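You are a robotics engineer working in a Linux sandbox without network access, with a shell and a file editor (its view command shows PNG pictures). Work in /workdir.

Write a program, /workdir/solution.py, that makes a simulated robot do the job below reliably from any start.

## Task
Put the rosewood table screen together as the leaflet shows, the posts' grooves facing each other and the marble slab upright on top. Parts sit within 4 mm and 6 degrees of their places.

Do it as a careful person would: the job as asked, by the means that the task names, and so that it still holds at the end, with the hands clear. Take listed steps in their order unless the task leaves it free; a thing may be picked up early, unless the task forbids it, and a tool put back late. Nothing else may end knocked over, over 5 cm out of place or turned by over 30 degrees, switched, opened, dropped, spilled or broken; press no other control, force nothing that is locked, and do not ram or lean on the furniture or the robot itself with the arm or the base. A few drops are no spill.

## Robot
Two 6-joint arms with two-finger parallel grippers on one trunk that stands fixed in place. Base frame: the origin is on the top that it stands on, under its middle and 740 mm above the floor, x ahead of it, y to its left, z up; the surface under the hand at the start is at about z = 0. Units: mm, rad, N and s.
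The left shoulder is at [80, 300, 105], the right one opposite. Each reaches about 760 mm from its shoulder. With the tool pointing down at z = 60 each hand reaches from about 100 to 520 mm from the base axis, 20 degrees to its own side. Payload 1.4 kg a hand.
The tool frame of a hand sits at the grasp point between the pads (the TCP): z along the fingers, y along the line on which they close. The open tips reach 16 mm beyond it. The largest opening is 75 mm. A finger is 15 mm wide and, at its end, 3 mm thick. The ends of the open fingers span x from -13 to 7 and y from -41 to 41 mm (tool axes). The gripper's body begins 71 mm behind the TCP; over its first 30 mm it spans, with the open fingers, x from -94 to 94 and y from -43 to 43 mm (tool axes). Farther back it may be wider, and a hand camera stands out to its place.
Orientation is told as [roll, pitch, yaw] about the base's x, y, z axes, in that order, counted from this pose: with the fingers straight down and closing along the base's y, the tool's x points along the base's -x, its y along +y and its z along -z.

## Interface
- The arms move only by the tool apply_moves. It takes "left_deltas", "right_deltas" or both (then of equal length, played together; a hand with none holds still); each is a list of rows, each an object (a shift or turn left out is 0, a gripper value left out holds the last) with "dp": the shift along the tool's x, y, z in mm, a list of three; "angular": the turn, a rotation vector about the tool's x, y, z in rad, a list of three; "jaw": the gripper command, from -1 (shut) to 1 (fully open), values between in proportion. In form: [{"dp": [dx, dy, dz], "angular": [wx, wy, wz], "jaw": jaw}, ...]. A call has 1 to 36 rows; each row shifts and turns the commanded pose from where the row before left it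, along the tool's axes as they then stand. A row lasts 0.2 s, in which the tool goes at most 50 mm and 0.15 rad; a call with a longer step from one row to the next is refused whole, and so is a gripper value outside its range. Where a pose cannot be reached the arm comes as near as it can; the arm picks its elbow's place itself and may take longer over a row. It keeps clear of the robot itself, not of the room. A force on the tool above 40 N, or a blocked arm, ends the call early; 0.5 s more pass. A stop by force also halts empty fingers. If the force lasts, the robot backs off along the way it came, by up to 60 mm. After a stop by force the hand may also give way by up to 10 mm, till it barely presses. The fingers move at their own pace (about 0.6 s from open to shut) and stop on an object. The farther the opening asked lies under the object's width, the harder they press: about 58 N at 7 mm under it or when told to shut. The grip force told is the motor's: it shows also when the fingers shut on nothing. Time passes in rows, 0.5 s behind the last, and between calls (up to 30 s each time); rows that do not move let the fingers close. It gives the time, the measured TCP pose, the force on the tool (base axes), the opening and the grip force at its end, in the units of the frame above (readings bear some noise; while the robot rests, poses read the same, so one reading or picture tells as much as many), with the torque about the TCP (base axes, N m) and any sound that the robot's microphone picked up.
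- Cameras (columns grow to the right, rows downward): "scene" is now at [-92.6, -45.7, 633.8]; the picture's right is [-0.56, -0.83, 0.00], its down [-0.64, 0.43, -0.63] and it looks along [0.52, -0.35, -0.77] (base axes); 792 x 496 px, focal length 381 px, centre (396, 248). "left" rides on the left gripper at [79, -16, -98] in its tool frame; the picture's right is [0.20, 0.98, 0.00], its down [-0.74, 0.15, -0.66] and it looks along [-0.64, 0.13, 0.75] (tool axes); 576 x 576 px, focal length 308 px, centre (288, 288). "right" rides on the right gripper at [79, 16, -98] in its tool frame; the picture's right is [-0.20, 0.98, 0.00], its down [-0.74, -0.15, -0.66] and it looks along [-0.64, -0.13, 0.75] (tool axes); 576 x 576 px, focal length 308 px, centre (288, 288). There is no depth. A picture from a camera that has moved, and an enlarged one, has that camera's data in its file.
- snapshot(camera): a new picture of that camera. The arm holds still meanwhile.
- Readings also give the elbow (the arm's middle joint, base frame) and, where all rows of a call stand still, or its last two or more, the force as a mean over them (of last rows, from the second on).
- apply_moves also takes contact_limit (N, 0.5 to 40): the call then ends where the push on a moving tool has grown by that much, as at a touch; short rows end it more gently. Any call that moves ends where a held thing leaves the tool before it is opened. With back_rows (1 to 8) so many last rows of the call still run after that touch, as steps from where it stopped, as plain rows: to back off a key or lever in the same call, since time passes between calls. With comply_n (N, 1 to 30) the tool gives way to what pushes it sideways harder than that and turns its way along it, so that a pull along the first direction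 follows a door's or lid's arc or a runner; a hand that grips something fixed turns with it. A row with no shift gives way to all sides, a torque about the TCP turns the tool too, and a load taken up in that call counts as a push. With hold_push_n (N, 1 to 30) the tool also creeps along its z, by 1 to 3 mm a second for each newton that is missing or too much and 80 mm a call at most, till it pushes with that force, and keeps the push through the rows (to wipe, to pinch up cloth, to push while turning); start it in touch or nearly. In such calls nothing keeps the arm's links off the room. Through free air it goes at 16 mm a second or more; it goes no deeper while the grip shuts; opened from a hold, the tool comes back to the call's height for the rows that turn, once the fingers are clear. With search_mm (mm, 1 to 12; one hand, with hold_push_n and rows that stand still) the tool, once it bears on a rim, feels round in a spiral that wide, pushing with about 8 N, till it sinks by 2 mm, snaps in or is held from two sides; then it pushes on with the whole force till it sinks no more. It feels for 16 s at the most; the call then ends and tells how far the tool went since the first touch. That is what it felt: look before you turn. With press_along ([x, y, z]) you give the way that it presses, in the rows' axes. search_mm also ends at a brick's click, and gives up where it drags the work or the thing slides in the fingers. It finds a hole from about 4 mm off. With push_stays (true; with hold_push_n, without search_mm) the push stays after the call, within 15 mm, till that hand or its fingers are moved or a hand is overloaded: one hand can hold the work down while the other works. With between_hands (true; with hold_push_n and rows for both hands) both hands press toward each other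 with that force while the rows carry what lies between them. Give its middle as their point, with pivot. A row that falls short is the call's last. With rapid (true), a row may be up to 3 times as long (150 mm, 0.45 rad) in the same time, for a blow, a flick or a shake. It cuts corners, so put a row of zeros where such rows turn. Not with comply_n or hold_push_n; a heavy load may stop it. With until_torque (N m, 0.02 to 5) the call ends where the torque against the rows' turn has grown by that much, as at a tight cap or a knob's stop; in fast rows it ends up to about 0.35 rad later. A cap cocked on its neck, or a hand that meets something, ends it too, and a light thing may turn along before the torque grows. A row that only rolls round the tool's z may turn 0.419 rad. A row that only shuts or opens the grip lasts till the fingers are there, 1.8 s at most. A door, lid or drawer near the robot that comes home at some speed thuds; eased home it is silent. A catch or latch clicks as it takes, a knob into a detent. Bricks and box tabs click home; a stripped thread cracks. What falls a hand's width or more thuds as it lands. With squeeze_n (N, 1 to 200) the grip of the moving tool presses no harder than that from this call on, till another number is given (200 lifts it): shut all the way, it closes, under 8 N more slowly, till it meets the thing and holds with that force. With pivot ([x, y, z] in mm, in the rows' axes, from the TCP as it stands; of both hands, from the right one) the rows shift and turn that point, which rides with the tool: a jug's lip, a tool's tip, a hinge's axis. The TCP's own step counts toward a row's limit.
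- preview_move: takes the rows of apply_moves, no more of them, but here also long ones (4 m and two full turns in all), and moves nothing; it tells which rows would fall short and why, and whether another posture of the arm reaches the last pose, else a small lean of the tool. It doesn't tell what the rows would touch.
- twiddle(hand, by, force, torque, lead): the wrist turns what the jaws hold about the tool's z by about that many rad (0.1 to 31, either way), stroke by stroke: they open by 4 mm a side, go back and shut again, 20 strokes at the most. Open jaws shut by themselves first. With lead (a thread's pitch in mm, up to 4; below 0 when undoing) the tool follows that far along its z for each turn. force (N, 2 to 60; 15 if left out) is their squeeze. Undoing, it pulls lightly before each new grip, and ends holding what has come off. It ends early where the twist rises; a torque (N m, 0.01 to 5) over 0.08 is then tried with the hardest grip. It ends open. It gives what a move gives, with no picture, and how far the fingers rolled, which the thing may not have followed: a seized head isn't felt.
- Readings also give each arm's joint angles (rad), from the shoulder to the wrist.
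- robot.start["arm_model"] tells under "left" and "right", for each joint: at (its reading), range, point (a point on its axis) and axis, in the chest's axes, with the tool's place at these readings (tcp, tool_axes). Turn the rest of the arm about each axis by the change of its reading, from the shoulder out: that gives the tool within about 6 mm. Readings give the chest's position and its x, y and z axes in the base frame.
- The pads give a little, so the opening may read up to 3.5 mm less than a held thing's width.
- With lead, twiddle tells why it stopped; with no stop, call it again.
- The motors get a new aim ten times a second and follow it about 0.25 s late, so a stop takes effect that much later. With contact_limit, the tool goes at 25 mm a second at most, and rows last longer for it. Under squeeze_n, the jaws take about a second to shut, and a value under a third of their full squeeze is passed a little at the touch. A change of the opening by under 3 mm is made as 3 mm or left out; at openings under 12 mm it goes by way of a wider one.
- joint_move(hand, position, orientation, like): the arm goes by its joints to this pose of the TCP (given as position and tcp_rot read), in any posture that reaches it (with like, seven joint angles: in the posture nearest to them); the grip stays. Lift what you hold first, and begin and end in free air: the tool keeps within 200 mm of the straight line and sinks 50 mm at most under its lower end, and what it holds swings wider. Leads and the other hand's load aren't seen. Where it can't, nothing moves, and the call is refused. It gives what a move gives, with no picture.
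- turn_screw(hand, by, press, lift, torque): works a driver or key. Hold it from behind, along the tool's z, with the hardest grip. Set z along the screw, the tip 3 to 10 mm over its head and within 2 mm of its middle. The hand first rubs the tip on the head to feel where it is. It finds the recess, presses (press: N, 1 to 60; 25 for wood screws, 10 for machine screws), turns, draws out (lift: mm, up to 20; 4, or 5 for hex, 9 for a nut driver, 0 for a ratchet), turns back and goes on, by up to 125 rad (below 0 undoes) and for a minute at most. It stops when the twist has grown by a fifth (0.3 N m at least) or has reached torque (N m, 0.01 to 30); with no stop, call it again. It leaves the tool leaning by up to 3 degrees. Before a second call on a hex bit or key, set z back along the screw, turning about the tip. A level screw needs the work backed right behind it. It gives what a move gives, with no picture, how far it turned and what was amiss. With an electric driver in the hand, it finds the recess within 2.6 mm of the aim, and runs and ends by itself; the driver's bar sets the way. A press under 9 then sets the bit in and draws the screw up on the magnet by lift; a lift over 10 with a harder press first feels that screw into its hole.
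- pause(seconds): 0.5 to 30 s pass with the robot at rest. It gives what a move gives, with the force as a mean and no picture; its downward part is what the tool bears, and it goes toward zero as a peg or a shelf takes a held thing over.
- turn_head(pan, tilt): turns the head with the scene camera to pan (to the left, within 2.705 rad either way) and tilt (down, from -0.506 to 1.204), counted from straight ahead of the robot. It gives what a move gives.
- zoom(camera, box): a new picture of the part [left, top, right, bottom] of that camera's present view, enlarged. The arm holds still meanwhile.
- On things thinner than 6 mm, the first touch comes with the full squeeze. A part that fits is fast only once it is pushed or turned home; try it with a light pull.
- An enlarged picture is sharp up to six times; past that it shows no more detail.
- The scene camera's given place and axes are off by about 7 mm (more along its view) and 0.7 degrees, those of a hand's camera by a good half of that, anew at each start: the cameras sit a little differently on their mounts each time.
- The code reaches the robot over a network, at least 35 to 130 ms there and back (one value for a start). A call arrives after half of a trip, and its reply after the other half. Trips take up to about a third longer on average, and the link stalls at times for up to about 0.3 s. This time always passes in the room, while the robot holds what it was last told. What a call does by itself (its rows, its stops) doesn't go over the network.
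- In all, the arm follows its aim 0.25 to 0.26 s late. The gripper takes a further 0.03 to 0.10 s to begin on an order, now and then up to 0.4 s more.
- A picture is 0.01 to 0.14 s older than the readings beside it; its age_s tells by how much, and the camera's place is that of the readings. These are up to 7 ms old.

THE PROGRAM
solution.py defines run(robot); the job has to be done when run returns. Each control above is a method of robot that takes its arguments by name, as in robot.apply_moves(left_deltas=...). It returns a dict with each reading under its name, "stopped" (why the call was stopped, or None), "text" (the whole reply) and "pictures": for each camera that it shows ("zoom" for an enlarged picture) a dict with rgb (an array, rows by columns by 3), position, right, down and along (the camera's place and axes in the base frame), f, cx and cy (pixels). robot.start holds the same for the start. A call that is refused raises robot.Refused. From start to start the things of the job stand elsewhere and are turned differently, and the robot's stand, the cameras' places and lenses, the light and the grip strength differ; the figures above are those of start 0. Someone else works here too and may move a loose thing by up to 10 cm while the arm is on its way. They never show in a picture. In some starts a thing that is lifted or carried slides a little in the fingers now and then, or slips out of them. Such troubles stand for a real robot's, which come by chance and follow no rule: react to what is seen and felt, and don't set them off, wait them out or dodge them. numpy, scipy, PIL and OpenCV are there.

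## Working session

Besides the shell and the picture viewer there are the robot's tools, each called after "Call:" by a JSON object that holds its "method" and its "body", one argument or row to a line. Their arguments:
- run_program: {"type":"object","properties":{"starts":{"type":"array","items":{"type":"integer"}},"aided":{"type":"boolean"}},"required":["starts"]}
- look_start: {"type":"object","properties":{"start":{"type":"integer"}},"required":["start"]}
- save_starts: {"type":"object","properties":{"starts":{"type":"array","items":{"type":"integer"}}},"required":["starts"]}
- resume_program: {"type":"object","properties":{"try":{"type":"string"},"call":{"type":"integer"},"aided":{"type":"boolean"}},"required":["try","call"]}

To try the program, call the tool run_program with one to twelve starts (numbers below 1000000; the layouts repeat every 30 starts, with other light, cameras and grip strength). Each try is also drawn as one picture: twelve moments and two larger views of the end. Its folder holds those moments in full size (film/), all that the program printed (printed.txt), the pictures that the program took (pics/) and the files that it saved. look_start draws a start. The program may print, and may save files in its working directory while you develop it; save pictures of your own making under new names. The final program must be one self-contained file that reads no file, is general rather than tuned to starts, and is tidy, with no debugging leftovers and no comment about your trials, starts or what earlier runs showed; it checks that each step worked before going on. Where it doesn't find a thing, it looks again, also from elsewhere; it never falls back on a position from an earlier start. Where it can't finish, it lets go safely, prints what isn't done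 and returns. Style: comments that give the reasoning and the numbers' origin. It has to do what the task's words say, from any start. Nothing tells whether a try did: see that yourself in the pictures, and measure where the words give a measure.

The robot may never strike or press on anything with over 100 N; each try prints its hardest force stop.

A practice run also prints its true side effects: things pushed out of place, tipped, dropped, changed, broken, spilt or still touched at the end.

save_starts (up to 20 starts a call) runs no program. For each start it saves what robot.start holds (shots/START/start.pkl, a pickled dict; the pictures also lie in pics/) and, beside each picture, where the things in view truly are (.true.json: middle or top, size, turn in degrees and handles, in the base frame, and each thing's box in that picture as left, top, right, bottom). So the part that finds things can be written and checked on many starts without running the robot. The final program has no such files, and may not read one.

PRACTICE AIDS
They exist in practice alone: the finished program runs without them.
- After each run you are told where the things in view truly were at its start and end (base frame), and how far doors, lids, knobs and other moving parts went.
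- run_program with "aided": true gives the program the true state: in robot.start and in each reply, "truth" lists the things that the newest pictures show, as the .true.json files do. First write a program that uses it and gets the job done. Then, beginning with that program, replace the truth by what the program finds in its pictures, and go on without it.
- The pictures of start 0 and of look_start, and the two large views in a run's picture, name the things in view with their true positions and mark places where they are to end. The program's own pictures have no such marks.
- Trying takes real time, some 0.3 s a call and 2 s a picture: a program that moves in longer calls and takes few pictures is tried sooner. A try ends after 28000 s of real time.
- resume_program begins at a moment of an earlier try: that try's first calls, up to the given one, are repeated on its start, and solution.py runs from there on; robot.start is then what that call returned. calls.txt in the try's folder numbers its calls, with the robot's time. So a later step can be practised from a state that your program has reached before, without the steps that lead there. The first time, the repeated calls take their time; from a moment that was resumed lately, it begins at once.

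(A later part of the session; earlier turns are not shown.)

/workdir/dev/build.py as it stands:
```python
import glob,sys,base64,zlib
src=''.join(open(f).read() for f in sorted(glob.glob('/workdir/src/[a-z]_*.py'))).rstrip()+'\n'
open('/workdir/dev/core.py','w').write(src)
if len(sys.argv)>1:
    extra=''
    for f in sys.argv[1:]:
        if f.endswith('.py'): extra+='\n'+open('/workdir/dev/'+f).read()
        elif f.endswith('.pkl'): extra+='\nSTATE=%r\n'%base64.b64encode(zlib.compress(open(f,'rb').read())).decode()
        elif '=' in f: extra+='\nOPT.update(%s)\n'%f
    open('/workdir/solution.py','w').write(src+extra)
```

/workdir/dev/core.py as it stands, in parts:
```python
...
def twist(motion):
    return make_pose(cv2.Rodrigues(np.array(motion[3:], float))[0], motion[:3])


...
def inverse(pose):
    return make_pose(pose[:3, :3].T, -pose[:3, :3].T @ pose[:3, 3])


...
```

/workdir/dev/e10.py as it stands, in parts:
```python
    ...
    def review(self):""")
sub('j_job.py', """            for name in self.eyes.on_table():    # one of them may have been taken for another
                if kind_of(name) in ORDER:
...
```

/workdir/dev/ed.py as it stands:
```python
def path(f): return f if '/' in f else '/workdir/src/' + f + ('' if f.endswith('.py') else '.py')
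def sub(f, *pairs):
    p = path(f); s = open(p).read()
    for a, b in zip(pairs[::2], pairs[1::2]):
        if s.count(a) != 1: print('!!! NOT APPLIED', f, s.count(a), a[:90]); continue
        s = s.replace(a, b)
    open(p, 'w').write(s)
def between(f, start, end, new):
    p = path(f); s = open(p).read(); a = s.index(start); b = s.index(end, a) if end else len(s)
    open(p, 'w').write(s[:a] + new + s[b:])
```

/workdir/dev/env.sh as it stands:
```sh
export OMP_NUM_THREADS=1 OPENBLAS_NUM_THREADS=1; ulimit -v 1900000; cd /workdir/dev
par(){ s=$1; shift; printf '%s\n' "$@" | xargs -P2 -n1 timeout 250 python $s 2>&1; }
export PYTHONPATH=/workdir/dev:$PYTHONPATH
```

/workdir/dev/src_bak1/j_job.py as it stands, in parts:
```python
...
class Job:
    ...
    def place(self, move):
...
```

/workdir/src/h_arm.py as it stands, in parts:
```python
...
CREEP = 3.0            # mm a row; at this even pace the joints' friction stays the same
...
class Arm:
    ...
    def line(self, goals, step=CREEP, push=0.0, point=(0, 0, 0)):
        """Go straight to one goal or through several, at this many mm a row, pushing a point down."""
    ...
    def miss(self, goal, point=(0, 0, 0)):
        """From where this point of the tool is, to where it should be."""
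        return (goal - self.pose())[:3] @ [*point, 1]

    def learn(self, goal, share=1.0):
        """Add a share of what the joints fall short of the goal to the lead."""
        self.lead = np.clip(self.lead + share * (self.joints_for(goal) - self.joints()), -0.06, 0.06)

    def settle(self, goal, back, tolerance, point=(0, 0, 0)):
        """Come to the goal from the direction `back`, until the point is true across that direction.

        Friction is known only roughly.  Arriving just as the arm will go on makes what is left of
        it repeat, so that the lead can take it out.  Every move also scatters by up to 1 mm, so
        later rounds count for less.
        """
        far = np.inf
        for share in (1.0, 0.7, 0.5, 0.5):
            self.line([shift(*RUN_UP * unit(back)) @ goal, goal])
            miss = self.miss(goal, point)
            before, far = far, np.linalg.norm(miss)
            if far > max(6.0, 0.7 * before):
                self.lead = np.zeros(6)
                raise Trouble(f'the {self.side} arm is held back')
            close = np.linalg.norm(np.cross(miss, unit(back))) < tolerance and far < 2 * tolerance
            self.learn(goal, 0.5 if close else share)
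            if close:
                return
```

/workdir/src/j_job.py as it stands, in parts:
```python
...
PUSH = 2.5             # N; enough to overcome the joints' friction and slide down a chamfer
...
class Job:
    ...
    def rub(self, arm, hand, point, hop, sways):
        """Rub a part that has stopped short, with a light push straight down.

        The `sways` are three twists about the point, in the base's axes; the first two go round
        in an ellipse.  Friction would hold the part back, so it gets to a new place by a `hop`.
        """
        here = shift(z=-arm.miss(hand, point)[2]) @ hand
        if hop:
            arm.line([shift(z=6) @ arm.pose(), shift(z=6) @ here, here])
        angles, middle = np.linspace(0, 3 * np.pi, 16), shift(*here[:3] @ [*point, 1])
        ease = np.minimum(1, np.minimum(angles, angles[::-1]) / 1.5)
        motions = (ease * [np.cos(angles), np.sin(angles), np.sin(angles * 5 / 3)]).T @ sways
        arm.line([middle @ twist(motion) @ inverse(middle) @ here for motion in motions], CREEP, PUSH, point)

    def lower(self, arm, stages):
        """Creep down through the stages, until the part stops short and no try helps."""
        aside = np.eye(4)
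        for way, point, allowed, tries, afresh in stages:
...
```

```bash
cd /workdir/dev; . ./env.sh; cat ../runs/045_start128/printed.txt; grep -n "plan(" ../runs/045_start128/log.txt | cut -c1-120; ./lg 45_start128 255 345 "fit|credit" | head -90
```

```text
c369 The bracket4 does not go home.
c381 Trouble: the left arm is held back.
c398 Trouble: the bracket4 had to be put back.
c600 The screen is put together.
sdr> sdr> p1r* p2r* p2r b1r b2r b3l b3l****** b4l********** b4l* plr rlr sbr
end calls 600 pics 163 real 1187s sim 1076s
50:[38] ## c38 101s plan(53s) stand:r -> ([320.0, -200.0], -15) tilt 0 drop 0
87:[58] ## c58 192s plan(53s) stand:r -> ([300.0, -220.0], -15) tilt 0 drop 0
130:[83] ## c83 262s plan(28s) post1:r -> post1 tilt 63 drop 0
190:[118] ## c118 324s plan(1s) post2:r -> post2 tilt 63 drop 0
248:[153] ## c153 382s plan(0s) post2:r -> post2 tilt 48 drop 0
321:[196] ## c196 442s plan(1s) bracket1:r -> bracket3 tilt 55 drop 0
381:[230] ## c230 497s plan(3s) bracket2:r -> bracket4 tilt 55 drop 0
437:[264] ## c264 555s plan(1s) bracket3:l -> bracket2 tilt 55 drop 0
473:[284] ## c284 582s plan(1s) bracket3:l -> bracket2 tilt 55 drop 0
543:[324] ## c324 677s plan(0s) bracket4:l -> bracket1 tilt 55 drop 0
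674:[403] ## c403 856s plan(0s) bracket4:l -> bracket1 tilt 48 drop 0
731:[432] ## c432 914s plan(0s) panel:r -> panel tilt 30 drop 24
831:[492] ## c492 1013s plan(1s) rail:r -> rail tilt 30 drop 0
912:[542] ## c542 1091s plan(0s) slab:r -> slab tilt 58 drop 0
[257] line to [213.3 -237.5 74.6] miss [-0. 0.2 -0.4] F [-1. 0. 0.7] w 7.4
[257] settled [0. 0.2 -0.4] rot [0.1 -0. 0. ] F [-1. 0. 0.7]
[258] line to [213.3 -237.5 61.1] miss [0. -0.2 0.1] F [0.8 -0.4 1.6] w 7.4
[259] line to [213.3 -237.5 50.1] miss [-0.6 -0.3 -2.4] F [-1.9 -0.8 3.8] w 7.4
[260] line to [213.9 -237.2 52.5] miss [0.6 -0.6 -0. ] F [-1.1 -0.9 1.6] w 7.4
[261] jaw 20 -> 20.4
[262] line to [213.9 -237.2 72.5] miss [0.3 -0.1 0.3] F [-0.6 1.9 -2. ] w 20.4
[263] line to [232.7 -267.6 110.4] miss [1. -0.5 0.2] F [-1.3 2.6 -1.4] w 20.4
[264] ## c264 555s plan(1s) bracket3:l -> bracket2 tilt 55 drop 0
[284] ## c284 582s plan(1s) bracket3:l -> bracket2 tilt 55 drop 0
[285] jaw 20 -> 19.6
[290] line to [291.1 61.7 64.7] miss [0.2 -0.8 1.2] F [1.7 -0.1 1.7] w 19.6
[292] line to [290.8 61.6 54.7] miss [0.3 0.9 0. ] F [0.2 0. 1.7] w 19.6
[292] settled [0.3 0.9 0. ] rot [-0.1 -0. 0.1] F [0.2 0. 1.7]
[293] line to [290.8 61.6 42.7] miss [0.4 0.9 0.5] F [0.4 -0.9 2. ] w 19.6
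[294] jaw 0.0 -> 7.0
[295] line to [290.4 61.1 67.2] miss [0.4 -1.3 1.9] F [-0.3 0.2 -1.8] w 7.0
[296] line to [290.4 61.1 83.2] miss [-0.9 -1.3 1.5] F [-0.7 -0.4 -2.6] w 7.0
[302] line to [234.1 -154.6 76.9] miss [-0.3 -0.6 2.4] F [-1.1 2.7 -0.2] w 7.0
[304] line to [232.7 -158.4 70.8] miss [1.4 0.6 2. ] F [0.5 0.9 0.6] w 7.0
[305] line to [232.7 -158.4 70.8] miss [0.7 0.1 -0.6] F [0.1 -0.8 0.4] w 7.0
[305] settled [0.7 0. -0.6] rot [-0. -0.1 0. ] F [0.1 -0.8 0.4]
[308] line to [233.4 -158.6 70.9] miss [-0.4 0. -1.1] F [0. -0.7 1.2] w 7.0
[308] settled [-0.4 0.1 -1.1] rot [0.1 0.1 0.2] F [0. -0.7 1.2]
[309] line to [233.4 -158.6 57.4] miss [-2.3 1.2 -5. ] F [0.1 -0.8 2.2] w 7.0
[310] line to [233.4 -158.6 62.6] miss [-1. -3.4 0.6] F [-2.5 2.8 3.1] w 7.0
[310] ## rub 1.6 [-2.5 1.8 -5.3] -> [-1. -3.5 -4.6]
[311] line to [233.4 -158.6 62. ] miss [-1.7 -3.8 0.4] F [-2.9 3.4 1.3] w 7.0
[311] ## rub 2.4 [-1. -3.5 -4.6] -> [-1.8 -3.8 -4.2]
[312] line to [233.4 -158.6 61.5] miss [-2.1 -4.2 -0.2] F [-3. 1.6 2.1] w 7.0
[312] ## rub 3.2 [-1.8 -3.8 -4.2] -> [-2.3 -4.2 -4.3]
[313] line to [234.2 -155.2 61.7] miss [-2. -1.1 -0.9] F [-0.1 -1.2 1.8] w 7.0
[314] line to [234.2 -155.2 61.7] miss [-0.7 -2.6 0.3] F [-2.5 4. 2.4] w 7.0
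[314] ## rub 2.4 [-1.5 -0.8 -4.3] -> [-0.8 -2.8 -4. ]
[315] line to [236.4 -160.9 61.4] miss [-3. -1.3 -1. ] F [0.7 1. 1.8] w 7.0
[316] line to [236.4 -160.9 61.4] miss [-1.4 -2. -0.8] F [-1.6 3.1 2. ] w 7.0
[316] ## rub 2.4 [1.4 -8.4 -4. ] -> [-1.7 -2.1 -4.7]
[317] line to [229.6 -159.3 62.1] miss [-2.1 -0.2 -0.2] F [1. 0. 1.1] w 7.0
[318] line to [229.6 -159.3 62.1] miss [2.4 -9.1 12.3] F [-3.3 2.9 -0.3] w 7.0
[318] ## rub 2.4 [-8.5 -0.4 -4.7] -> [2.8 -10.8 8.2]
[319] line to [229.6 -159.3 46.4] miss [-0.5 -1.6 -4.6] F [-2.4 0.9 3.3] w 7.0
[320] line to [230.1 -157.7 51. ] miss [0. -0.1 -1.2] F [1.1 -1.9 -1.6] w 7.0
[321] jaw 20 -> 20.4
[322] line to [232.8 -146.9 67.6] miss [-1.3 0.4 -0.8] F [0.6 -3.3 -0.7] w 20.4
[323] line to [237.6 -127.6 97.5] miss [-1. -1.2 -0.1] F [-1.8 -0.8 -1.6] w 20.4
[324] ## c324 677s plan(0s) bracket4:l -> bracket1 tilt 55 drop 0
[325] jaw 20 -> 20.4
[330] line to [295. 101.4 79.9] miss [0.3 0.5 0.4] F [-1. 1.3 1.5] w 20.4
[332] line to [294.9 101. 69.9] miss [0.1 1.4 -1. ] F [0.1 0.2 1.7] w 20.4
[333] line to [294.9 101. 69.9] miss [0.6 -1.2 0.1] F [0. -0.2 1. ] w 20.4
[334] line to [294.9 101. 69.9] miss [0.5 -0.3 0.8] F [0.9 0.6 1.5] w 20.4
[334] settled [0.5 -0.3 0.8] rot [0. 0. -0.1] F [0.9 0.6 1.5]
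[335] line to [294.9 101. 57.9] miss [-0.8 -0.7 -0.5] F [-2.6 -0.4 1.3] w 20.4
[336] jaw 0.0 -> 7.0
[337] line to [295.5 101.4 84.1] miss [-1.2 -1.7 1.7] F [-0.8 0.4 -1.6] w 7.0
[338] line to [295.5 101.4 100.1] miss [-1.4 -1.3 1.6] F [0.1 0.6 -1. ] w 7.0
[343] line to [383.6 -191.2 92.9] miss [2.8 -0.2 5.1] F [-1.6 1.1 -0.5] w 7.0
[345] line to [382.7 -195.2 86.9] miss [-0.5 0. 1.4] F [-0.7 -0.3 1. ] w 7.0
[345] settled [-0.4 -0.2 1.5] rot [-0. -0.3 0.2] F [-0.7 -0.3 1. ]
```

```bash
cd /workdir/dev; . ./env.sh; for r in ../runs/03[6-9]_* ../runs/04[0-5]_*; do echo -n "$(basename $r) "; grep -E "^(s|p|b)[a-z0-9]{2}[>*]* " $r/printed.txt | tail -1; done
```

```text
036_start70 037_start70 038_start100 sdr> sdr> p1r> p1r* p2r> p2r p2r b1l> b1l> b1r b2l> b2r b3l> b3r b4l> b4l pll rlr sdr> sbr
038_start105 sdr> sdr> p1r* p1r p2r> p2r p2r b1l> b1l> b1r b2l> b2r b3l> b3r b4r> b4r plr rlr sbr
038_start107 038_start114 sdr> sdr> p1r p1r p2r> p2r p2r b1r b2r b3l b3l* b4r> b4r plr rlr sbr
038_start117 sdl> sdl> p1l> p1r p1r p2l> p2r** p2r b4l b3l b2l* b1l> b1l pll rll sbl*
038_start99 sdr> sdr> p1r p1r*** p2r> p2r p2r b1r b2r b3l b3l*** sdr> b4l plr rlr sbr
039_start106 sdr> sdr> sdr> p1r* p2r p2r b1r* b2r b3l b3l* b4l* plr rlr sbl***************** sbl**** sbl*
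039_start107 sdr> sdr> p2r p1r> sdr> p1r p1r b1r b2r b3r> b3r b4l> b4l> b4r* plr rlr sbr
039_start109 p1r> sdr> p2r* p1r> p1r p1r b1r b2r b3r* b4r plr rlr sbr
039_start116 sdr> sdr> p1r p2r> p2r p2r b1l b1l b2l* b3l> b3r b4l> b4r plr rlr sbr
039_start118 sdr> sdr> p1r p1r* p2r> p2r p2r b1r b2r b3l b3r> b3r b4r> b4l* plr** rlr None None None None
039_start97 sdr> sdr> p1r* p2r> None p2r p2r b1r b2r> b2r b3l> b3l> b3r b4l> None
040_start106 sdr> sdr> p1r p2r> p2r* p2r b2r b3r* b4l b4l* b1r> b1r plr rlr sbl* sbr sbr
040_start118 sdr> sdr> p1r p1r* p2r> p2r p2r b1r b2r b3l b3l* b4r> b4r plr rlr sbr
040_start123 sdr> sdr> p2r p1r p1r b1l b1l b2l b3l> b3r b4l> b4r* pll rlr sbr
040_start130 sdr> sdr> sdl> sdl> p1r> p1r** p2r> p2r p2r b1l> b1r* b2l> b2r* b3r> b3l> b3r b4l> b4l********* plr rlr sdr> sbr
040_start97 sdr> sdr> p2r p1r> p1r p1r b1r b2r> b2r b3l> b3l> b4r> b4r> b4r b3r> b3l> b3r> b3r plr**** rlr**** sbr
041_start123 042_start123 043_start123 044_start106 sdr> sdr> p1r* p2r> p2r p2r b1r b2r* b3l b3l b4l* plr rlr sdr> sbl**
044_start117 sdl> sdl> p1l> p1r p1r* p2l> p2r p2r p2l> p2r rlr> None None None
044_start123 sdr> sdr> p2r* p1r p1r* b1l b1l* b2l b3l> b3r* b4l> b4r* pll rlr sbr
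044_start97 sdr> sdr> sdr> p1r p2r> p2r p2r* b1r b2r> b2r* b3l> b3l> b3r b4r> b4r> b4r plr rlr*** sbr
045_start120 sdr> sdr> p2r* p1r> p1r p1r b1r b2r b4r* b3r> b3r plr rlr sbr** sbr
045_start121 sdr> sdr> p2r* p1r p1r b1r b2r* b3r> b3r b4l> b4l> b4r plr None rll> rll> rll>
045_start122 sdr> sdr> p1r> p1r* p2r> p2r* p2r b1l> b4r b1r> b1r b2r> b2r b3l> b3l* plr rlr sbr
045_start124 045_start125 p2r p2r p2r** p1r> p1r> p1r** p1r b1r* b2r b3l b3l* b4l plr rlr sbl*
045_start128 sdr> sdr> p1r* p2r* p2r b1r b2r b3l b3l****** b4l********** b4l* plr rlr sbr
```

```bash
cd /workdir/dev; . ./env.sh; ./lg 45_start128 343 430 "credit" | head -120
```

```text
[343] line to [383.6 -191.2 92.9] miss [2.8 -0.2 5.1] F [-1.6 1.1 -0.5] w 7.0
[344] fit 142 c344 l bracket4 True 0.65/0.66/0.65 sh0.58 f 394 [-0.1 -0. -0.1 -0.1 0.2 0.1]
[344] fit 143 c344 l stand True 0.53/0.54 sh0.26 f 394 [-0.3 -0.4 -0.3 0. 0.1 -0.1]
[345] line to [382.7 -195.2 86.9] miss [-0.5 0. 1.4] F [-0.7 -0.3 1. ] w 7.0
[345] settled [-0.4 -0.2 1.5] rot [-0. -0.3 0.2] F [-0.7 -0.3 1. ]
[346] fit 144 c346 s bracket4 True 0.68/0.68/0.72 sh0.30 f 1131 [-2.8 1.4 -0. -0.1 0.2 0.2]
[346] fit 145 c346 s stand True 0.57/0.57 sh0.77 f 1131 [-2. -1.9 -0.1 0. 0. -0.4]
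[347] fit 146 c347 l bracket4 True 0.59/0.63/0.62 sh0.58 f 406 [0.1 -0. -0.1 -0.1 0. -0. ]
[347] fit 147 c347 l stand True 0.58/0.55 sh0.24 f 406 [1.1 0.5 -0.5 0. 0. 0. ]
[348] line to [382.6 -196.6 86.6] miss [1.2 0.5 5.5] F [0.9 0.2 0.6] w 7.0
[349] line to [382.6 -196.6 86.6] miss [0.6 -1.4 2.5] F [2.3 -2.3 0.5] w 7.0
[350] line to [382.6 -196.6 86.6] miss [0.9 0.2 1.6] F [3.6 -4.3 0.3] w 7.0
[351] line to [382.6 -196.6 86.6] miss [-1. -0.8 2. ] F [3.5 -4.1 0. ] w 7.0
[351] settled [-1. -0.8 2. ] rot [0. -0. 0.1] F [3.5 -4.1 0. ]
[352] line to [382.6 -196.6 73.1] miss [-2.4 0.3 -6. ] F [-0.5 0.9 1.8] w 7.0
[353] line to [382.6 -196.6 79.1] miss [0.3 -4.9 1.1] F [-4.8 5.4 1.6] w 7.0
[353] ## rub 1.6 [-2.7 0.7 -6. ] -> [0.4 -6.1 -4.8]
[354] line to [382.6 -196.6 78. ] miss [-1. -5.3 -1. ] F [0. -0.1 1.6] w 7.0
[354] ## rub 2.4 [0.4 -6.1 -4.8] -> [-0.8 -6.3 -5.7]
[355] line to [382.6 -196.6 78.8] miss [1.1 -4.8 0.5] F [-4.2 3.8 1. ] w 7.0
[355] ## rub 3.2 [-0.8 -6.3 -5.7] -> [1.2 -5.9 -5.1]
[356] line to [383.3 -193.2 78.2] miss [-1. -0.2 -4.5] F [2.4 -2.8 0.3] w 7.0
[357] line to [383.3 -193.2 78.2] miss [1.6 -4.8 0.1] F [-4.6 3.8 0.6] w 7.0
[357] ## rub 2.4 [2. -2.5 -5.1] -> [1.9 -5.7 -4.8]
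[358] line to [385.7 -198.8 78. ] miss [-2.9 -0.4 -7.9] F [-0.1 0.2 0. ] w 7.0
[359] line to [385.7 -198.8 78. ] miss [-0.1 -3.4 -0.1] F [-6.4 5.7 0.9] w 7.0
[359] ## rub 2.4 [4.3 -11.3 -4.8] -> [-0.1 -4.1 -4.9]
[360] line to [378.8 -197.3 78. ] miss [-1.8 0.2 -8.4] F [-0.1 -0.9 0.1] w 7.0
[361] line to [378.8 -197.3 78. ] miss [1.1 -3.8 -0.4] F [-4. 3.1 1.5] w 7.0
[361] ## rub 2.4 [-7. -2.6 -4.8] -> [0.9 -4.6 -5.2]
[362] line to [387.5 -195.1 78.3] miss [-0.7 0.8 -5.7] F [0. -1.1 1.7] w 7.0
[363] line to [387.5 -195.1 78.3] miss [-0.5 -5.9 0.4] F [-5.3 4.1 1.9] w 7.0
[363] ## rub 2.4 [9.6 -2.4 -5.2] -> [-0.4 -6.8 -4.7]
[364] line to [378.7 -193.2 77.8] miss [-3.1 -0.6 -5.6] F [-3.2 2.7 -1.5] w 7.0
[365] line to [378.7 -193.2 77.8] miss [2.5 -3.9 -0.3] F [-5.4 6.1 2.3] w 7.0
[365] ## rub 2.4 [-9.2 -4.9 -4.7] -> [2.5 -5. -4.8]
[366] line to [381.6 -201. 77.9] miss [-2.7 -0.9 -4.6] F [0. 0.5 0. ] w 7.0
[367] line to [381.6 -201. 77.9] miss [0.2 -5.1 0.3] F [-2. 1.9 0.6] w 7.0
[367] ## rub 2.4 [5.4 -12.8 -4.8] -> [0.4 -6.2 -4.4]
[368] line to [384. -190.3 77.6] miss [1. 1.6 -6.7] F [0.6 0.5 0.8] w 7.0
[369] line to [384. -190.3 77.6] miss [0.9 -4.7 -0.4] F [-3.8 3.4 1.4] w 7.0
[369] ## rub 2.4 [2.8 4.6 -4.4] -> [1.2 -5.5 -4.8]
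[369] ## c369 The bracket4 does not go home.
[370] line to [383.1 -185.5 89.7] miss [-0.3 -0.3 -8.1] F [2.5 -3.2 -1.1] w 7.0
[371] fit 148 c371 l stand risenFalse 0.57/0.57 sh0.26 f 345 [-0.4 -0.6 0.4 -0. 0. -0.1]
[372] fit 149 c372 s stand risenFalse 0.54/0.55 sh0.72 f 1290 [-0.4 -0.3 -0. 0.1 -0. -0.1]
[373] line to [348.4 -178. 142.9] miss [1.1 -0.1 -7.9] F [0.2 -0.1 -0.7] w 7.0
[374] fit 150 c374 l bracket4 True 0.69/0.70/0.71 sh0.59 f 691 [0. -0. 0.2 -0. 0.1 -0. ]
[377] fit 151 c377 l bracket4 True 0.64/0.65/0.65 sh0.59 f 308 [0. -0. 0.1 -0. 0. 0. ]
[377] fit 152 c377 l stand True 0.61/0.61 sh0.47 f 308 [-1.6 -0.5 -0.3 0. -0. 0. ]
[378] line to [383. -192.4 92.3] miss [3.5 1. 4.6] F [-6.6 5.7 -2.4] w 7.0
[379] fit 153 c379 l bracket4 True 0.64/0.65/0.66 sh0.59 f 386 [0. -0. -0. -0. 0. -0.1]
[379] fit 154 c379 l stand True 0.55/0.55 sh0.26 f 386 [0.9 0.5 -0.4 0. 0.1 0. ]
[380] line to [382.6 -196.2 86.3] miss [0.9 1.1 4.2] F [2.9 -2.6 1.7] w 7.0
[381] line to [382.6 -196.2 86.3] miss [-2.4 -2.2 5.6] F [0.8 -1.3 0.7] w 7.0
[381] ## c381 Trouble: the left arm is held back.
[382] line to [341.5 -184.9 147.3] miss [-2. -1. 1.4] F [2.5 -0.5 -0.7] w 7.0
[385] fit 155 c385 l bracket4 True 0.54/0.58/0.59 sh0.59 f 372 [0. 0. -0.1 0. 0.1 0. ]
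[385] fit 156 c385 l holder True 0.70/0.71 sh0.38 f 372 [0.2 -0.1 -0.4 0.1 0. -0.1]
[386] line to [297. 101.1 86.4] miss [0.6 1.2 0.1] F [-0.2 1.6 0.4] w 7.0
[387] fit 157 c387 l bracket4 True 0.62/0.64/0.67 sh0.59 f 382 [0.1 0. 0. 0. 0. -0. ]
[387] fit 158 c387 l holder True 0.68/0.69 sh0.41 f 382 [-0.6 -0.7 -0.5 0.1 0.1 -0.2]
[388] line to [297. 100.6 80.4] miss [0.4 0.6 1. ] F [-0.3 -0.4 1. ] w 7.0
[388] settled [0.5 0.4 1. ] rot [-0.1 -0.1 -0.3] F [-0.3 -0.4 1. ]
[389] fit 159 c389 s holder True 0.64/0.64 sh0.48 f 1013 [-0.4 1.4 -0.1 0. -0. -0. ]
[390] fit 160 c390 l bracket4 True 0.62/0.65/0.66 sh0.59 f 387 [0.1 0. 0. 0. 0. -0.1]
[390] fit 161 c390 l holder True 0.68/0.70 sh0.41 f 387 [0.4 0.1 -0.1 0. -0. 0.1]
[391] line to [296.5 101.8 80.4] miss [0.4 0.8 -0.2] F [0.1 0.3 0.4] w 7.0
[391] settled [0.5 0.5 -0.2] rot [0.1 -0.1 -0.3] F [0.1 0.3 0.4]
[392] line to [296.5 101.8 66.9] miss [-0.4 -0.1 -1.1] F [-0.4 0.5 1.4] w 7.0
[393] line to [296.5 101.8 55.1] miss [-1.4 -0.8 -3.6] F [-3.2 -0.1 6.6] w 7.0
[394] line to [297.9 102.6 58.7] miss [0.6 0.5 -0.1] F [-1.4 0.9 -1.7] w 7.0
[395] jaw 20 -> 20.0
[396] line to [297.9 102.6 78.7] miss [-0.6 -2.5 1.6] F [-0.3 -0.4 -2.9] w 20.0
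[397] line to [297.9 102.6 122.7] miss [-0.7 -2.1 1.7] F [-0.5 -0.3 -1.6] w 20.0
[398] fit 162 c398 l holder True 0.60/0.61 sh0.44 f 364 [1. 0.9 -0.2 0.1 0. 0. ]
[398] fit 163 c398 l bracket4 True 0.57/0.59/0.59 sh0.75 f 364 [-0.1 0.1 0.3 0.2 -0.3 -0.1]
[398] ## c398 Trouble: the bracket4 had to be put back.
[400] ## take stock
[401] fit 164 c401 s holder True 0.58/0.58 sh0.73 f 1017 [0.3 -0.1 -0.2 0. 0. -0.1]
[402] fit 165 c402 s stand True 0.58/0.58 sh0.78 f 1138 [-0.4 -0.5 -0. 0. -0. -0.3]
[403] fit 166 c403 s rail True 0.61/0.50 sh0.85 f 1567 [-0. -0.4 0. 0. 0. 0.1]
[403] ## c403 856s plan(0s) bracket4:l -> bracket1 tilt 48 drop 0
[404] jaw 20 -> 20.0
[407] fit 167 c407 l holder True 0.56/0.56 sh0.49 f 393 [-0.4 -0.3 -0.7 0.1 0.1 -0.1]
[407] fit 168 c407 l bracket4 True 0.55/0.59/0.61 sh0.83 f 393 [-0. -0.1 0.1 -0.1 -0.1 -0. ]
[408] line to [291.8 101.4 66.7] miss [0.6 0.9 -0.5] F [1.6 -1.2 2.3] w 20.0
[409] fit 169 c409 l holder True 0.59/0.60 sh0.49 f 391 [-0.5 -0.7 -0.3 0. 0. -0. ]
[409] fit 170 c409 l bracket4 True 0.59/0.60/0.61 sh0.80 f 391 [-0.4 -0.1 0.4 0.3 -0.6 0.1]
[410] line to [291.3 100.7 56.8] miss [-0.4 -0.8 0.6] F [0.6 -0.7 0.8] w 20.0
[410] settled [-0.4 -0.8 0.6] rot [-0.1 -0.3 0.3] F [0.6 -0.7 0.8]
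[411] line to [291.3 100.7 44.8] miss [0.7 1.2 -0.3] F [0.2 0. 1.6] w 20.0
[412] jaw 0.0 -> 7.0
[413] line to [290.5 100.2 70.4] miss [0.7 -1.8 1.5] F [0.3 0.6 -2. ] w 7.0
[414] line to [290.5 100.2 86.4] miss [0.8 -1.3 1.1] F [-0.8 1.2 -1.8] w 7.0
[415] fit 171 c415 l bracket4 True 0.73/0.71/0.73 sh0.40 f 719 [0.3 -0. 0.2 -0.2 -0.1 0.3]
[418] fit 172 c418 l bracket4 True 0.56/0.57/0.57 sh0.40 f 308 [0.1 0. 0. -0.1 -0. 0.2]
[418] fit 173 c418 l stand True 0.56/0.55 sh0.61 f 308 [-0. 1. 0. 0.1 0. 0.3]
[419] line to [384.2 -186.4 79.2] miss [3.7 1.6 4.4] F [-6.2 6.5 -2. ] w 7.0
[420] fit 174 c420 l bracket4 True 0.57/0.59/0.60 sh0.40 f 374 [0.1 -0. -0. -0.1 -0. 0. ]
[420] fit 175 c420 l stand True 0.50/0.50 sh0.27 f 374 [-1.1 -0.6 -0.2 0. 0.1 -0.2]
[421] line to [383.2 -190.5 73.2] miss [0.1 0.9 -0.7] F [7.8 -7.6 1.5] w 7.0
[421] settled [0.1 0.8 -0.7] rot [-0. -0.2 -0. ] F [7.8 -7.6 1.5]
[422] fit 176 c422 s bracket4 True 0.75/0.67/0.75 sh0.17 f 1138 [-2.4 0.4 -0.5 -0.2 0.4 0.2]
[422] fit 177 c422 s stand True 0.56/0.56 sh0.75 f 1138 [0. -0.8 -0. 0. 0. -0.2]
[423] fit 178 c423 l bracket4 True 0.54/0.57/0.57 sh0.40 f 374 [0.1 -0. 0. -0.1 -0. 0.1]
[423] fit 179 c423 l stand True 0.52/0.54 sh0.25 f 374 [0.8 0.3 -0.2 0. 0. -0.1]
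[424] line to [383.8 -191.9 73. ] miss [0.8 -0.5 0.4] F [5. -6.5 1.4] w 7.0
[424] settled [0.8 -0.5 0.4] rot [0.1 -0. 0.1] F [5. -6.5 1.4]
[425] line to [383.8 -191.9 59.5] miss [0.6 0.7 -4.8] F [4.7 -3.9 2. ] w 7.0
[426] line to [383.8 -191.9 64.3] miss [1.5 -7.1 12.4] F [-1.6 0.2 -0.3] w 7.0
[426] ## rub 1.6 [0.6 0.8 -4.8] -> [1.8 -8.4 7.9]
[427] line to [383.8 -191.9 48.5] miss [1. 1.7 -1.9] F [-1.3 0.5 2.7] w 7.0
[428] line to [382.9 -193.6 50.4] miss [-1.8 -1.3 -0.7] F [-4.2 3.2 -1.2] w 7.0
[429] jaw 20 -> 20.4
[430] line to [382.9 -193.6 70.4] miss [-0.5 -1.5 0.6] F [-4. 2.7 -1.5] w 20.4
```

```bash
cd /workdir/dev; . ./env.sh; grep -E "^\[(34[0-3]|37[5-7]|41[6-8]|29[89]|30[01])\].*swing" ../runs/045_start128/log.txt | cut -c1-200; grep -E "^\[(34[5-9]|35[01]|38[01])\].*learn" ../runs/045_start128/log.txt | cut -c1-200; sed -n 1,147p ../src/c_body.py
```

```text
[300]    swing left [-1.02, 0.29, 1.81, 0.21, -0.63, -0.53] err mrad [ 0.4 -4.5 -1.3 10.8  4.9  3.3]
[341]    swing left [-0.87, 0.68, 1.05, 0.64, -0.72, -0.64] err mrad [-1.2 -4.3 -2.3  2.1 -4.8 -2.1]
[376]    swing left [-0.87, 0.68, 1.06, 0.62, -0.72, -0.63] err mrad [  1.1   0.3 -15.5  15.9  -3.6  -3.2]
[417]    swing left [-0.9, 0.75, 0.89, 0.85, -0.63, -0.69] err mrad [ -1.1   0.1 -12.9   7.3  -3.8   2.9]
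[345]     learn miss [-0.5  0.   1.4] lead [0. 0. 0. 0. 0. 0.]
[348]     learn miss [1.2 0.5 5.5] lead [ 0.  -3.5  5.  -4.2 -1.4 -0.1]
[349]     learn miss [ 0.6 -1.4  2.5] lead [ 2.8 -8.  -5.8  7.  -4.5 -6. ]
[350]     learn miss [0.9 0.2 1.6] lead [ 2.4 -9.3 -7.6  2.9 -3.9 -2. ]
[351]     learn miss [-1.  -0.8  2. ] lead [ 3.  -9.9 -9.1  3.7 -3.4 -2.1]
[380]     learn miss [0.9 1.1 4.2] lead [0. 0. 0. 0. 0. 0.]
# ---------------------------------------------------------------------------------------------
# The robot's body.  Link lengths and joint ranges are those of robot.start["arm_model"]; the
# angles here are counted as yaw, shoulder, elbow, wrist pitch, wrist side and roll.
# ---------------------------------------------------------------------------------------------

SIDES = ('right', 'left')
WIDEST = 75.0
JOINT_LOW = np.array([-2.58, -1.536, 0.035, -1.536, -1.536, -2.059])
JOINT_HIGH = np.array([2.58, 2.059, 3.054, 1.536, 1.536, 2.059])
JOINT_AXES = (Z, Y, Y, Y, X, Z)
SHOULDER, UPPER_ARM, FOREARM, WRIST_DROP = (20.0, 105.0), 264.0, (245.0, 60.0), 74.0
WRIST_TO_TCP = np.array([44.0, 0, 166.25])
PARKED = np.array([0, -0.35, 1.4, 1.4, 0, 0])    # drawn in, with the hand 300 mm up
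FINGERS_DOWN = turn(Y, np.pi)    # the tool's orientation at roll, pitch and yaw 0


class Linkage:
    """An arm's kinematics, given where its base stands and what its joint readings are off by.

    Joint readings `q` and poses may also be arrays of them.
    """

    def __init__(self, side, base, offsets=0.0):
        self.side, self.base, self.offsets = side, base, offsets

    def links(self, q):
        """Poses of turret, upper arm, forearm, the three wrist links and the tool."""
        q = q + self.offsets
        turret = self.base @ turn(Z, q[..., 0])
        upper = turret @ shift(SHOULDER[0], 0, SHOULDER[1]) @ turn(Y, q[..., 1])
        fore = upper @ shift(z=UPPER_ARM) @ turn(Y, q[..., 2] - np.pi / 2)
        pitch = fore @ shift(FOREARM[0], 0, FOREARM[1]) @ turn(Y, q[..., 3] - np.pi / 2)
        sway = pitch @ shift(z=-WRIST_DROP) @ turn(X, q[..., 4])
        roll = sway @ turn(Z, q[..., 5])
        return turret, upper, fore, pitch, sway, roll, roll @ FINGERS_DOWN @ shift(*WRIST_TO_TCP)

    def tool(self, q):
        return self.links(q)[-1]

    def joints(self, pose):
        """Joint readings for a pose of the tool; NaN where it is too near or too far."""
        pose = inverse(self.base) @ pose
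        rotation = pose[..., :3, :3]
        x, y, z = np.moveaxis(pose[..., :3, 3] - rotation @ WRIST_TO_TCP, -1, 0)
        yaw = np.arctan2(y, x)
        cos, sin = np.cos(yaw)[..., None], np.sin(yaw)[..., None]
        outward = cos * rotation[..., 0, :] + sin * rotation[..., 1, :]
        sideways = cos * rotation[..., 1, :] - sin * rotation[..., 0, :]
        sway = np.arcsin(np.clip(sideways[..., 2], -1, 1))
        pitch = np.arctan2(-outward[..., 2], -rotation[..., 2, 2])
        roll = np.arctan2(-sideways[..., 0], sideways[..., 1])
        out = np.hypot(x, y) - SHOULDER[0] + WRIST_DROP * np.sin(pitch)
        up = z - SHOULDER[1] + WRIST_DROP * np.cos(pitch)
        fore, span = np.hypot(*FOREARM), np.hypot(out, up)
        # Nearly stretched, or with the wrist close to the turret's axis, the arm is hard to steer.
        span = np.where((span < 0.985 * (UPPER_ARM + fore)) & (np.hypot(x, y) > 110), span, np.nan)
        at_shoulder = np.clip((UPPER_ARM ** 2 + span ** 2 - fore ** 2) / (2 * UPPER_ARM * span), -1, 1)
        at_elbow = np.clip((UPPER_ARM ** 2 + fore ** 2 - span ** 2) / (2 * UPPER_ARM * fore), -1, 1)
        shoulder = np.arctan2(out, up) - np.arccos(at_shoulder)
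        elbow = np.pi - np.arccos(at_elbow) + np.arctan2(FOREARM[1], FOREARM[0])
        return np.stack([yaw, shoulder, elbow, pitch + np.pi - shoulder - elbow, sway, roll], -1) - self.offsets

    def between(self, start, goal, step, angle=0.12):
        """Joints from start (left out) to goal, so close that the tool keeps to step and angle."""
        tools = self.tool(np.linspace(start, goal, 11))
        gaps = np.array([gap(a, b) for a, b in zip(tools, tools[1:])])
        return np.linspace(start, goal, int(10 * (gaps / [step, angle]).max()) + 2)[1:]

    def guarded(self, q, margin):
        """For each row of q, whether the hand comes within the margin of where the robot holds it back.

        The robot keeps it off its own body, going by the readings.  The sizes are fitted to some
        300 poses at which preview_move begins to refuse, and are good to about 5 mm.
        """
        nominal = NOMINAL[self.side]
        near = (q[:, 2] > 2.1) | (q[:, 0] * np.sign(nominal.base[1, 3]) < -1.0)    # folded, or turned inward
        links = nominal.links(q[near])
        hand = apply(links[-1], hand_skin(self.side, 40)[::7])
        x, y, z = np.moveaxis((hand - links[1][:, None, :3, 3]) @ links[1][:, :3, :3], 2, 0)
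        gaps = [(np.hypot(x, z) - 42, np.abs(y) - 38), (np.hypot(x, y) - 38, np.abs(z - 115) - 115)]    # upper arm
        x, y, z = np.moveaxis(hand - nominal.base[:3, 3], 2, 0)
        gaps += [(np.maximum(x - 40, np.abs(y) - 100), z - 57), (np.hypot(x, y) - 45, z - 75)]    # turret
        x, y, z = np.moveaxis(hand, 2, 0)
        gaps += [(np.hypot(x, y) - 54, z - 52), (np.hypot(x, y) - 36, z - 100)]    # trunk
        near[near] = np.any([(np.maximum(*pair) < margin).any(1) for pair in gaps], 0)
        return near

    def bodies(self, q, opening):
        """The moving bodies with their poses in the base frame."""
        links = self.links(q)
        return ([(body, links[-1] @ pose) for body, pose in hand_bodies(self.side, opening)]
                + [(body, links[link]) for link, body in LINKS.items()])


NOMINAL = {'right': Linkage('right', shift(60, -300)), 'left': Linkage('left', shift(60, 300))}


def slack(q):
    """Angle to the nearest end of a joint's range; negative where the pose is out of reach."""
    return np.nan_to_num(np.minimum(q - JOINT_LOW, JOINT_HIGH - q).min(-1), nan=-1.0)


def leaning(azimuth, tilt, roll=0):
    """Tool whose fingers point down and, by the tilt, toward the azimuth (all in degrees).

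    With roll 0 the camera is on the side opposite the azimuth: the low side, if tilt > 0.
    """
    return turn(Z, azimuth * DEG) @ turn(Y, -tilt * DEG) @ FINGERS_DOWN @ turn(Z, roll * DEG)


def finger_body(sign):
    """A finger in the tool frame, shut; from sections (z, x of the sloping back edge, thickness)."""
    pieces = (((17, -13, 3), (-10, -40, 9), (-28, -58, 16)),
              ((-28, -58, 16), (-44, -80, 32), (-50, -95, 33), (-60, -95, 33)))
    return Body([np.vstack([box((back, 6), (0, sign * thick), [z]) for z, back, thick in sections])
                 for sections in pieces], 5)


def camera_body(y):
    stalk = np.vstack([box([-20], (-4, 4), (-121, -111)), box([84], (y - 5, y + 5), (-109, -99))])
    return Body([stalk, rod((85, -105), 14.5, Y, (y - 12, y + 12))], 6)


# Outlines of the hand and the links, measured in pictures and rounded outward.
FINGERS = {sign: finger_body(sign) for sign in (1, -1)}
PALM = Body([box((-95, 6), (-43, 43), (-75, -55)), box((-95, -70), (-14, 14), (-100, -75)),
             rod((-44, 0), 32, Z, (-190, -75))], 8)
CAMERAS = {'right': camera_body(17.5), 'left': camera_body(-17.5)}
TURRET = Body([rod((0, 0), 50, Z, (0, 140)), box((-32, 42), (-102, 102), (0, 8))], 30)
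TRUNK = Body([rod((-5, 0), 58, Z, (0, 40)), rod((-15, 0), 45, Z, (0, 300))], 30)
LINKS = {1: Body([rod((0, 0), 38, Z, (-30, 230)), rod((0, UPPER_ARM), 44, Y, (-48, 48))], 25),
         2: Body([np.vstack([box((-25, 40), (-45, 45), (0, 80)), box([110], (-40, 40), (30, 90))]),
                  rod((0, FOREARM[1]), 34, X, (110, 280))], 25),
         3: Body([box((-38, 38), (-40, 40), (-74, 36)), rod((0, -WRIST_DROP), 37, X, (-40, 88))], 20)}


def hand_bodies(side, opening):
    """The bodies of a hand with their poses in the tool frame."""
    return ([(finger, shift(y=sign * opening / 2)) for sign, finger in FINGERS.items()]
            + [(PALM, np.eye(4)), (CAMERAS[side], np.eye(4))])


@functools.lru_cache(None)
def hand_skin(side, opening):
    return np.vstack([apply(pose, body.skin) for body, pose in hand_bodies(side, opening)])
```

```bash
cd /workdir/dev; . ./env.sh; cp -r ../src src_bak13; cat > e11.py <<'EOF'
import sys; sys.path.insert(0,'/workdir/dev')
from ed import *
sub('j_job.py', """        arm.line([middle @ twist(motion) @ inverse(middle) @ here for motion in motions], CREEP, PUSH, point)
""", """        arm.line([middle @ twist(motion) @ inverse(middle) @ here for motion in motions], CREEP, PUSH, point)
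        # The soft wrist makes the push, which is weak and askew unless the joints before it keep their place.
        if abs(arm.miss(here, point)[2]) < 2:
            arm.learn(here, 0.7 * (np.arange(6) < 3))
""")
sub('h_arm.py', "if far > max(6.0, 0.7 * before):", "if far > max(8.0, 0.7 * before):")
EOF
python e11.py; python build.py dbg.py maxtroubles=4
```

```text
(no output)
```

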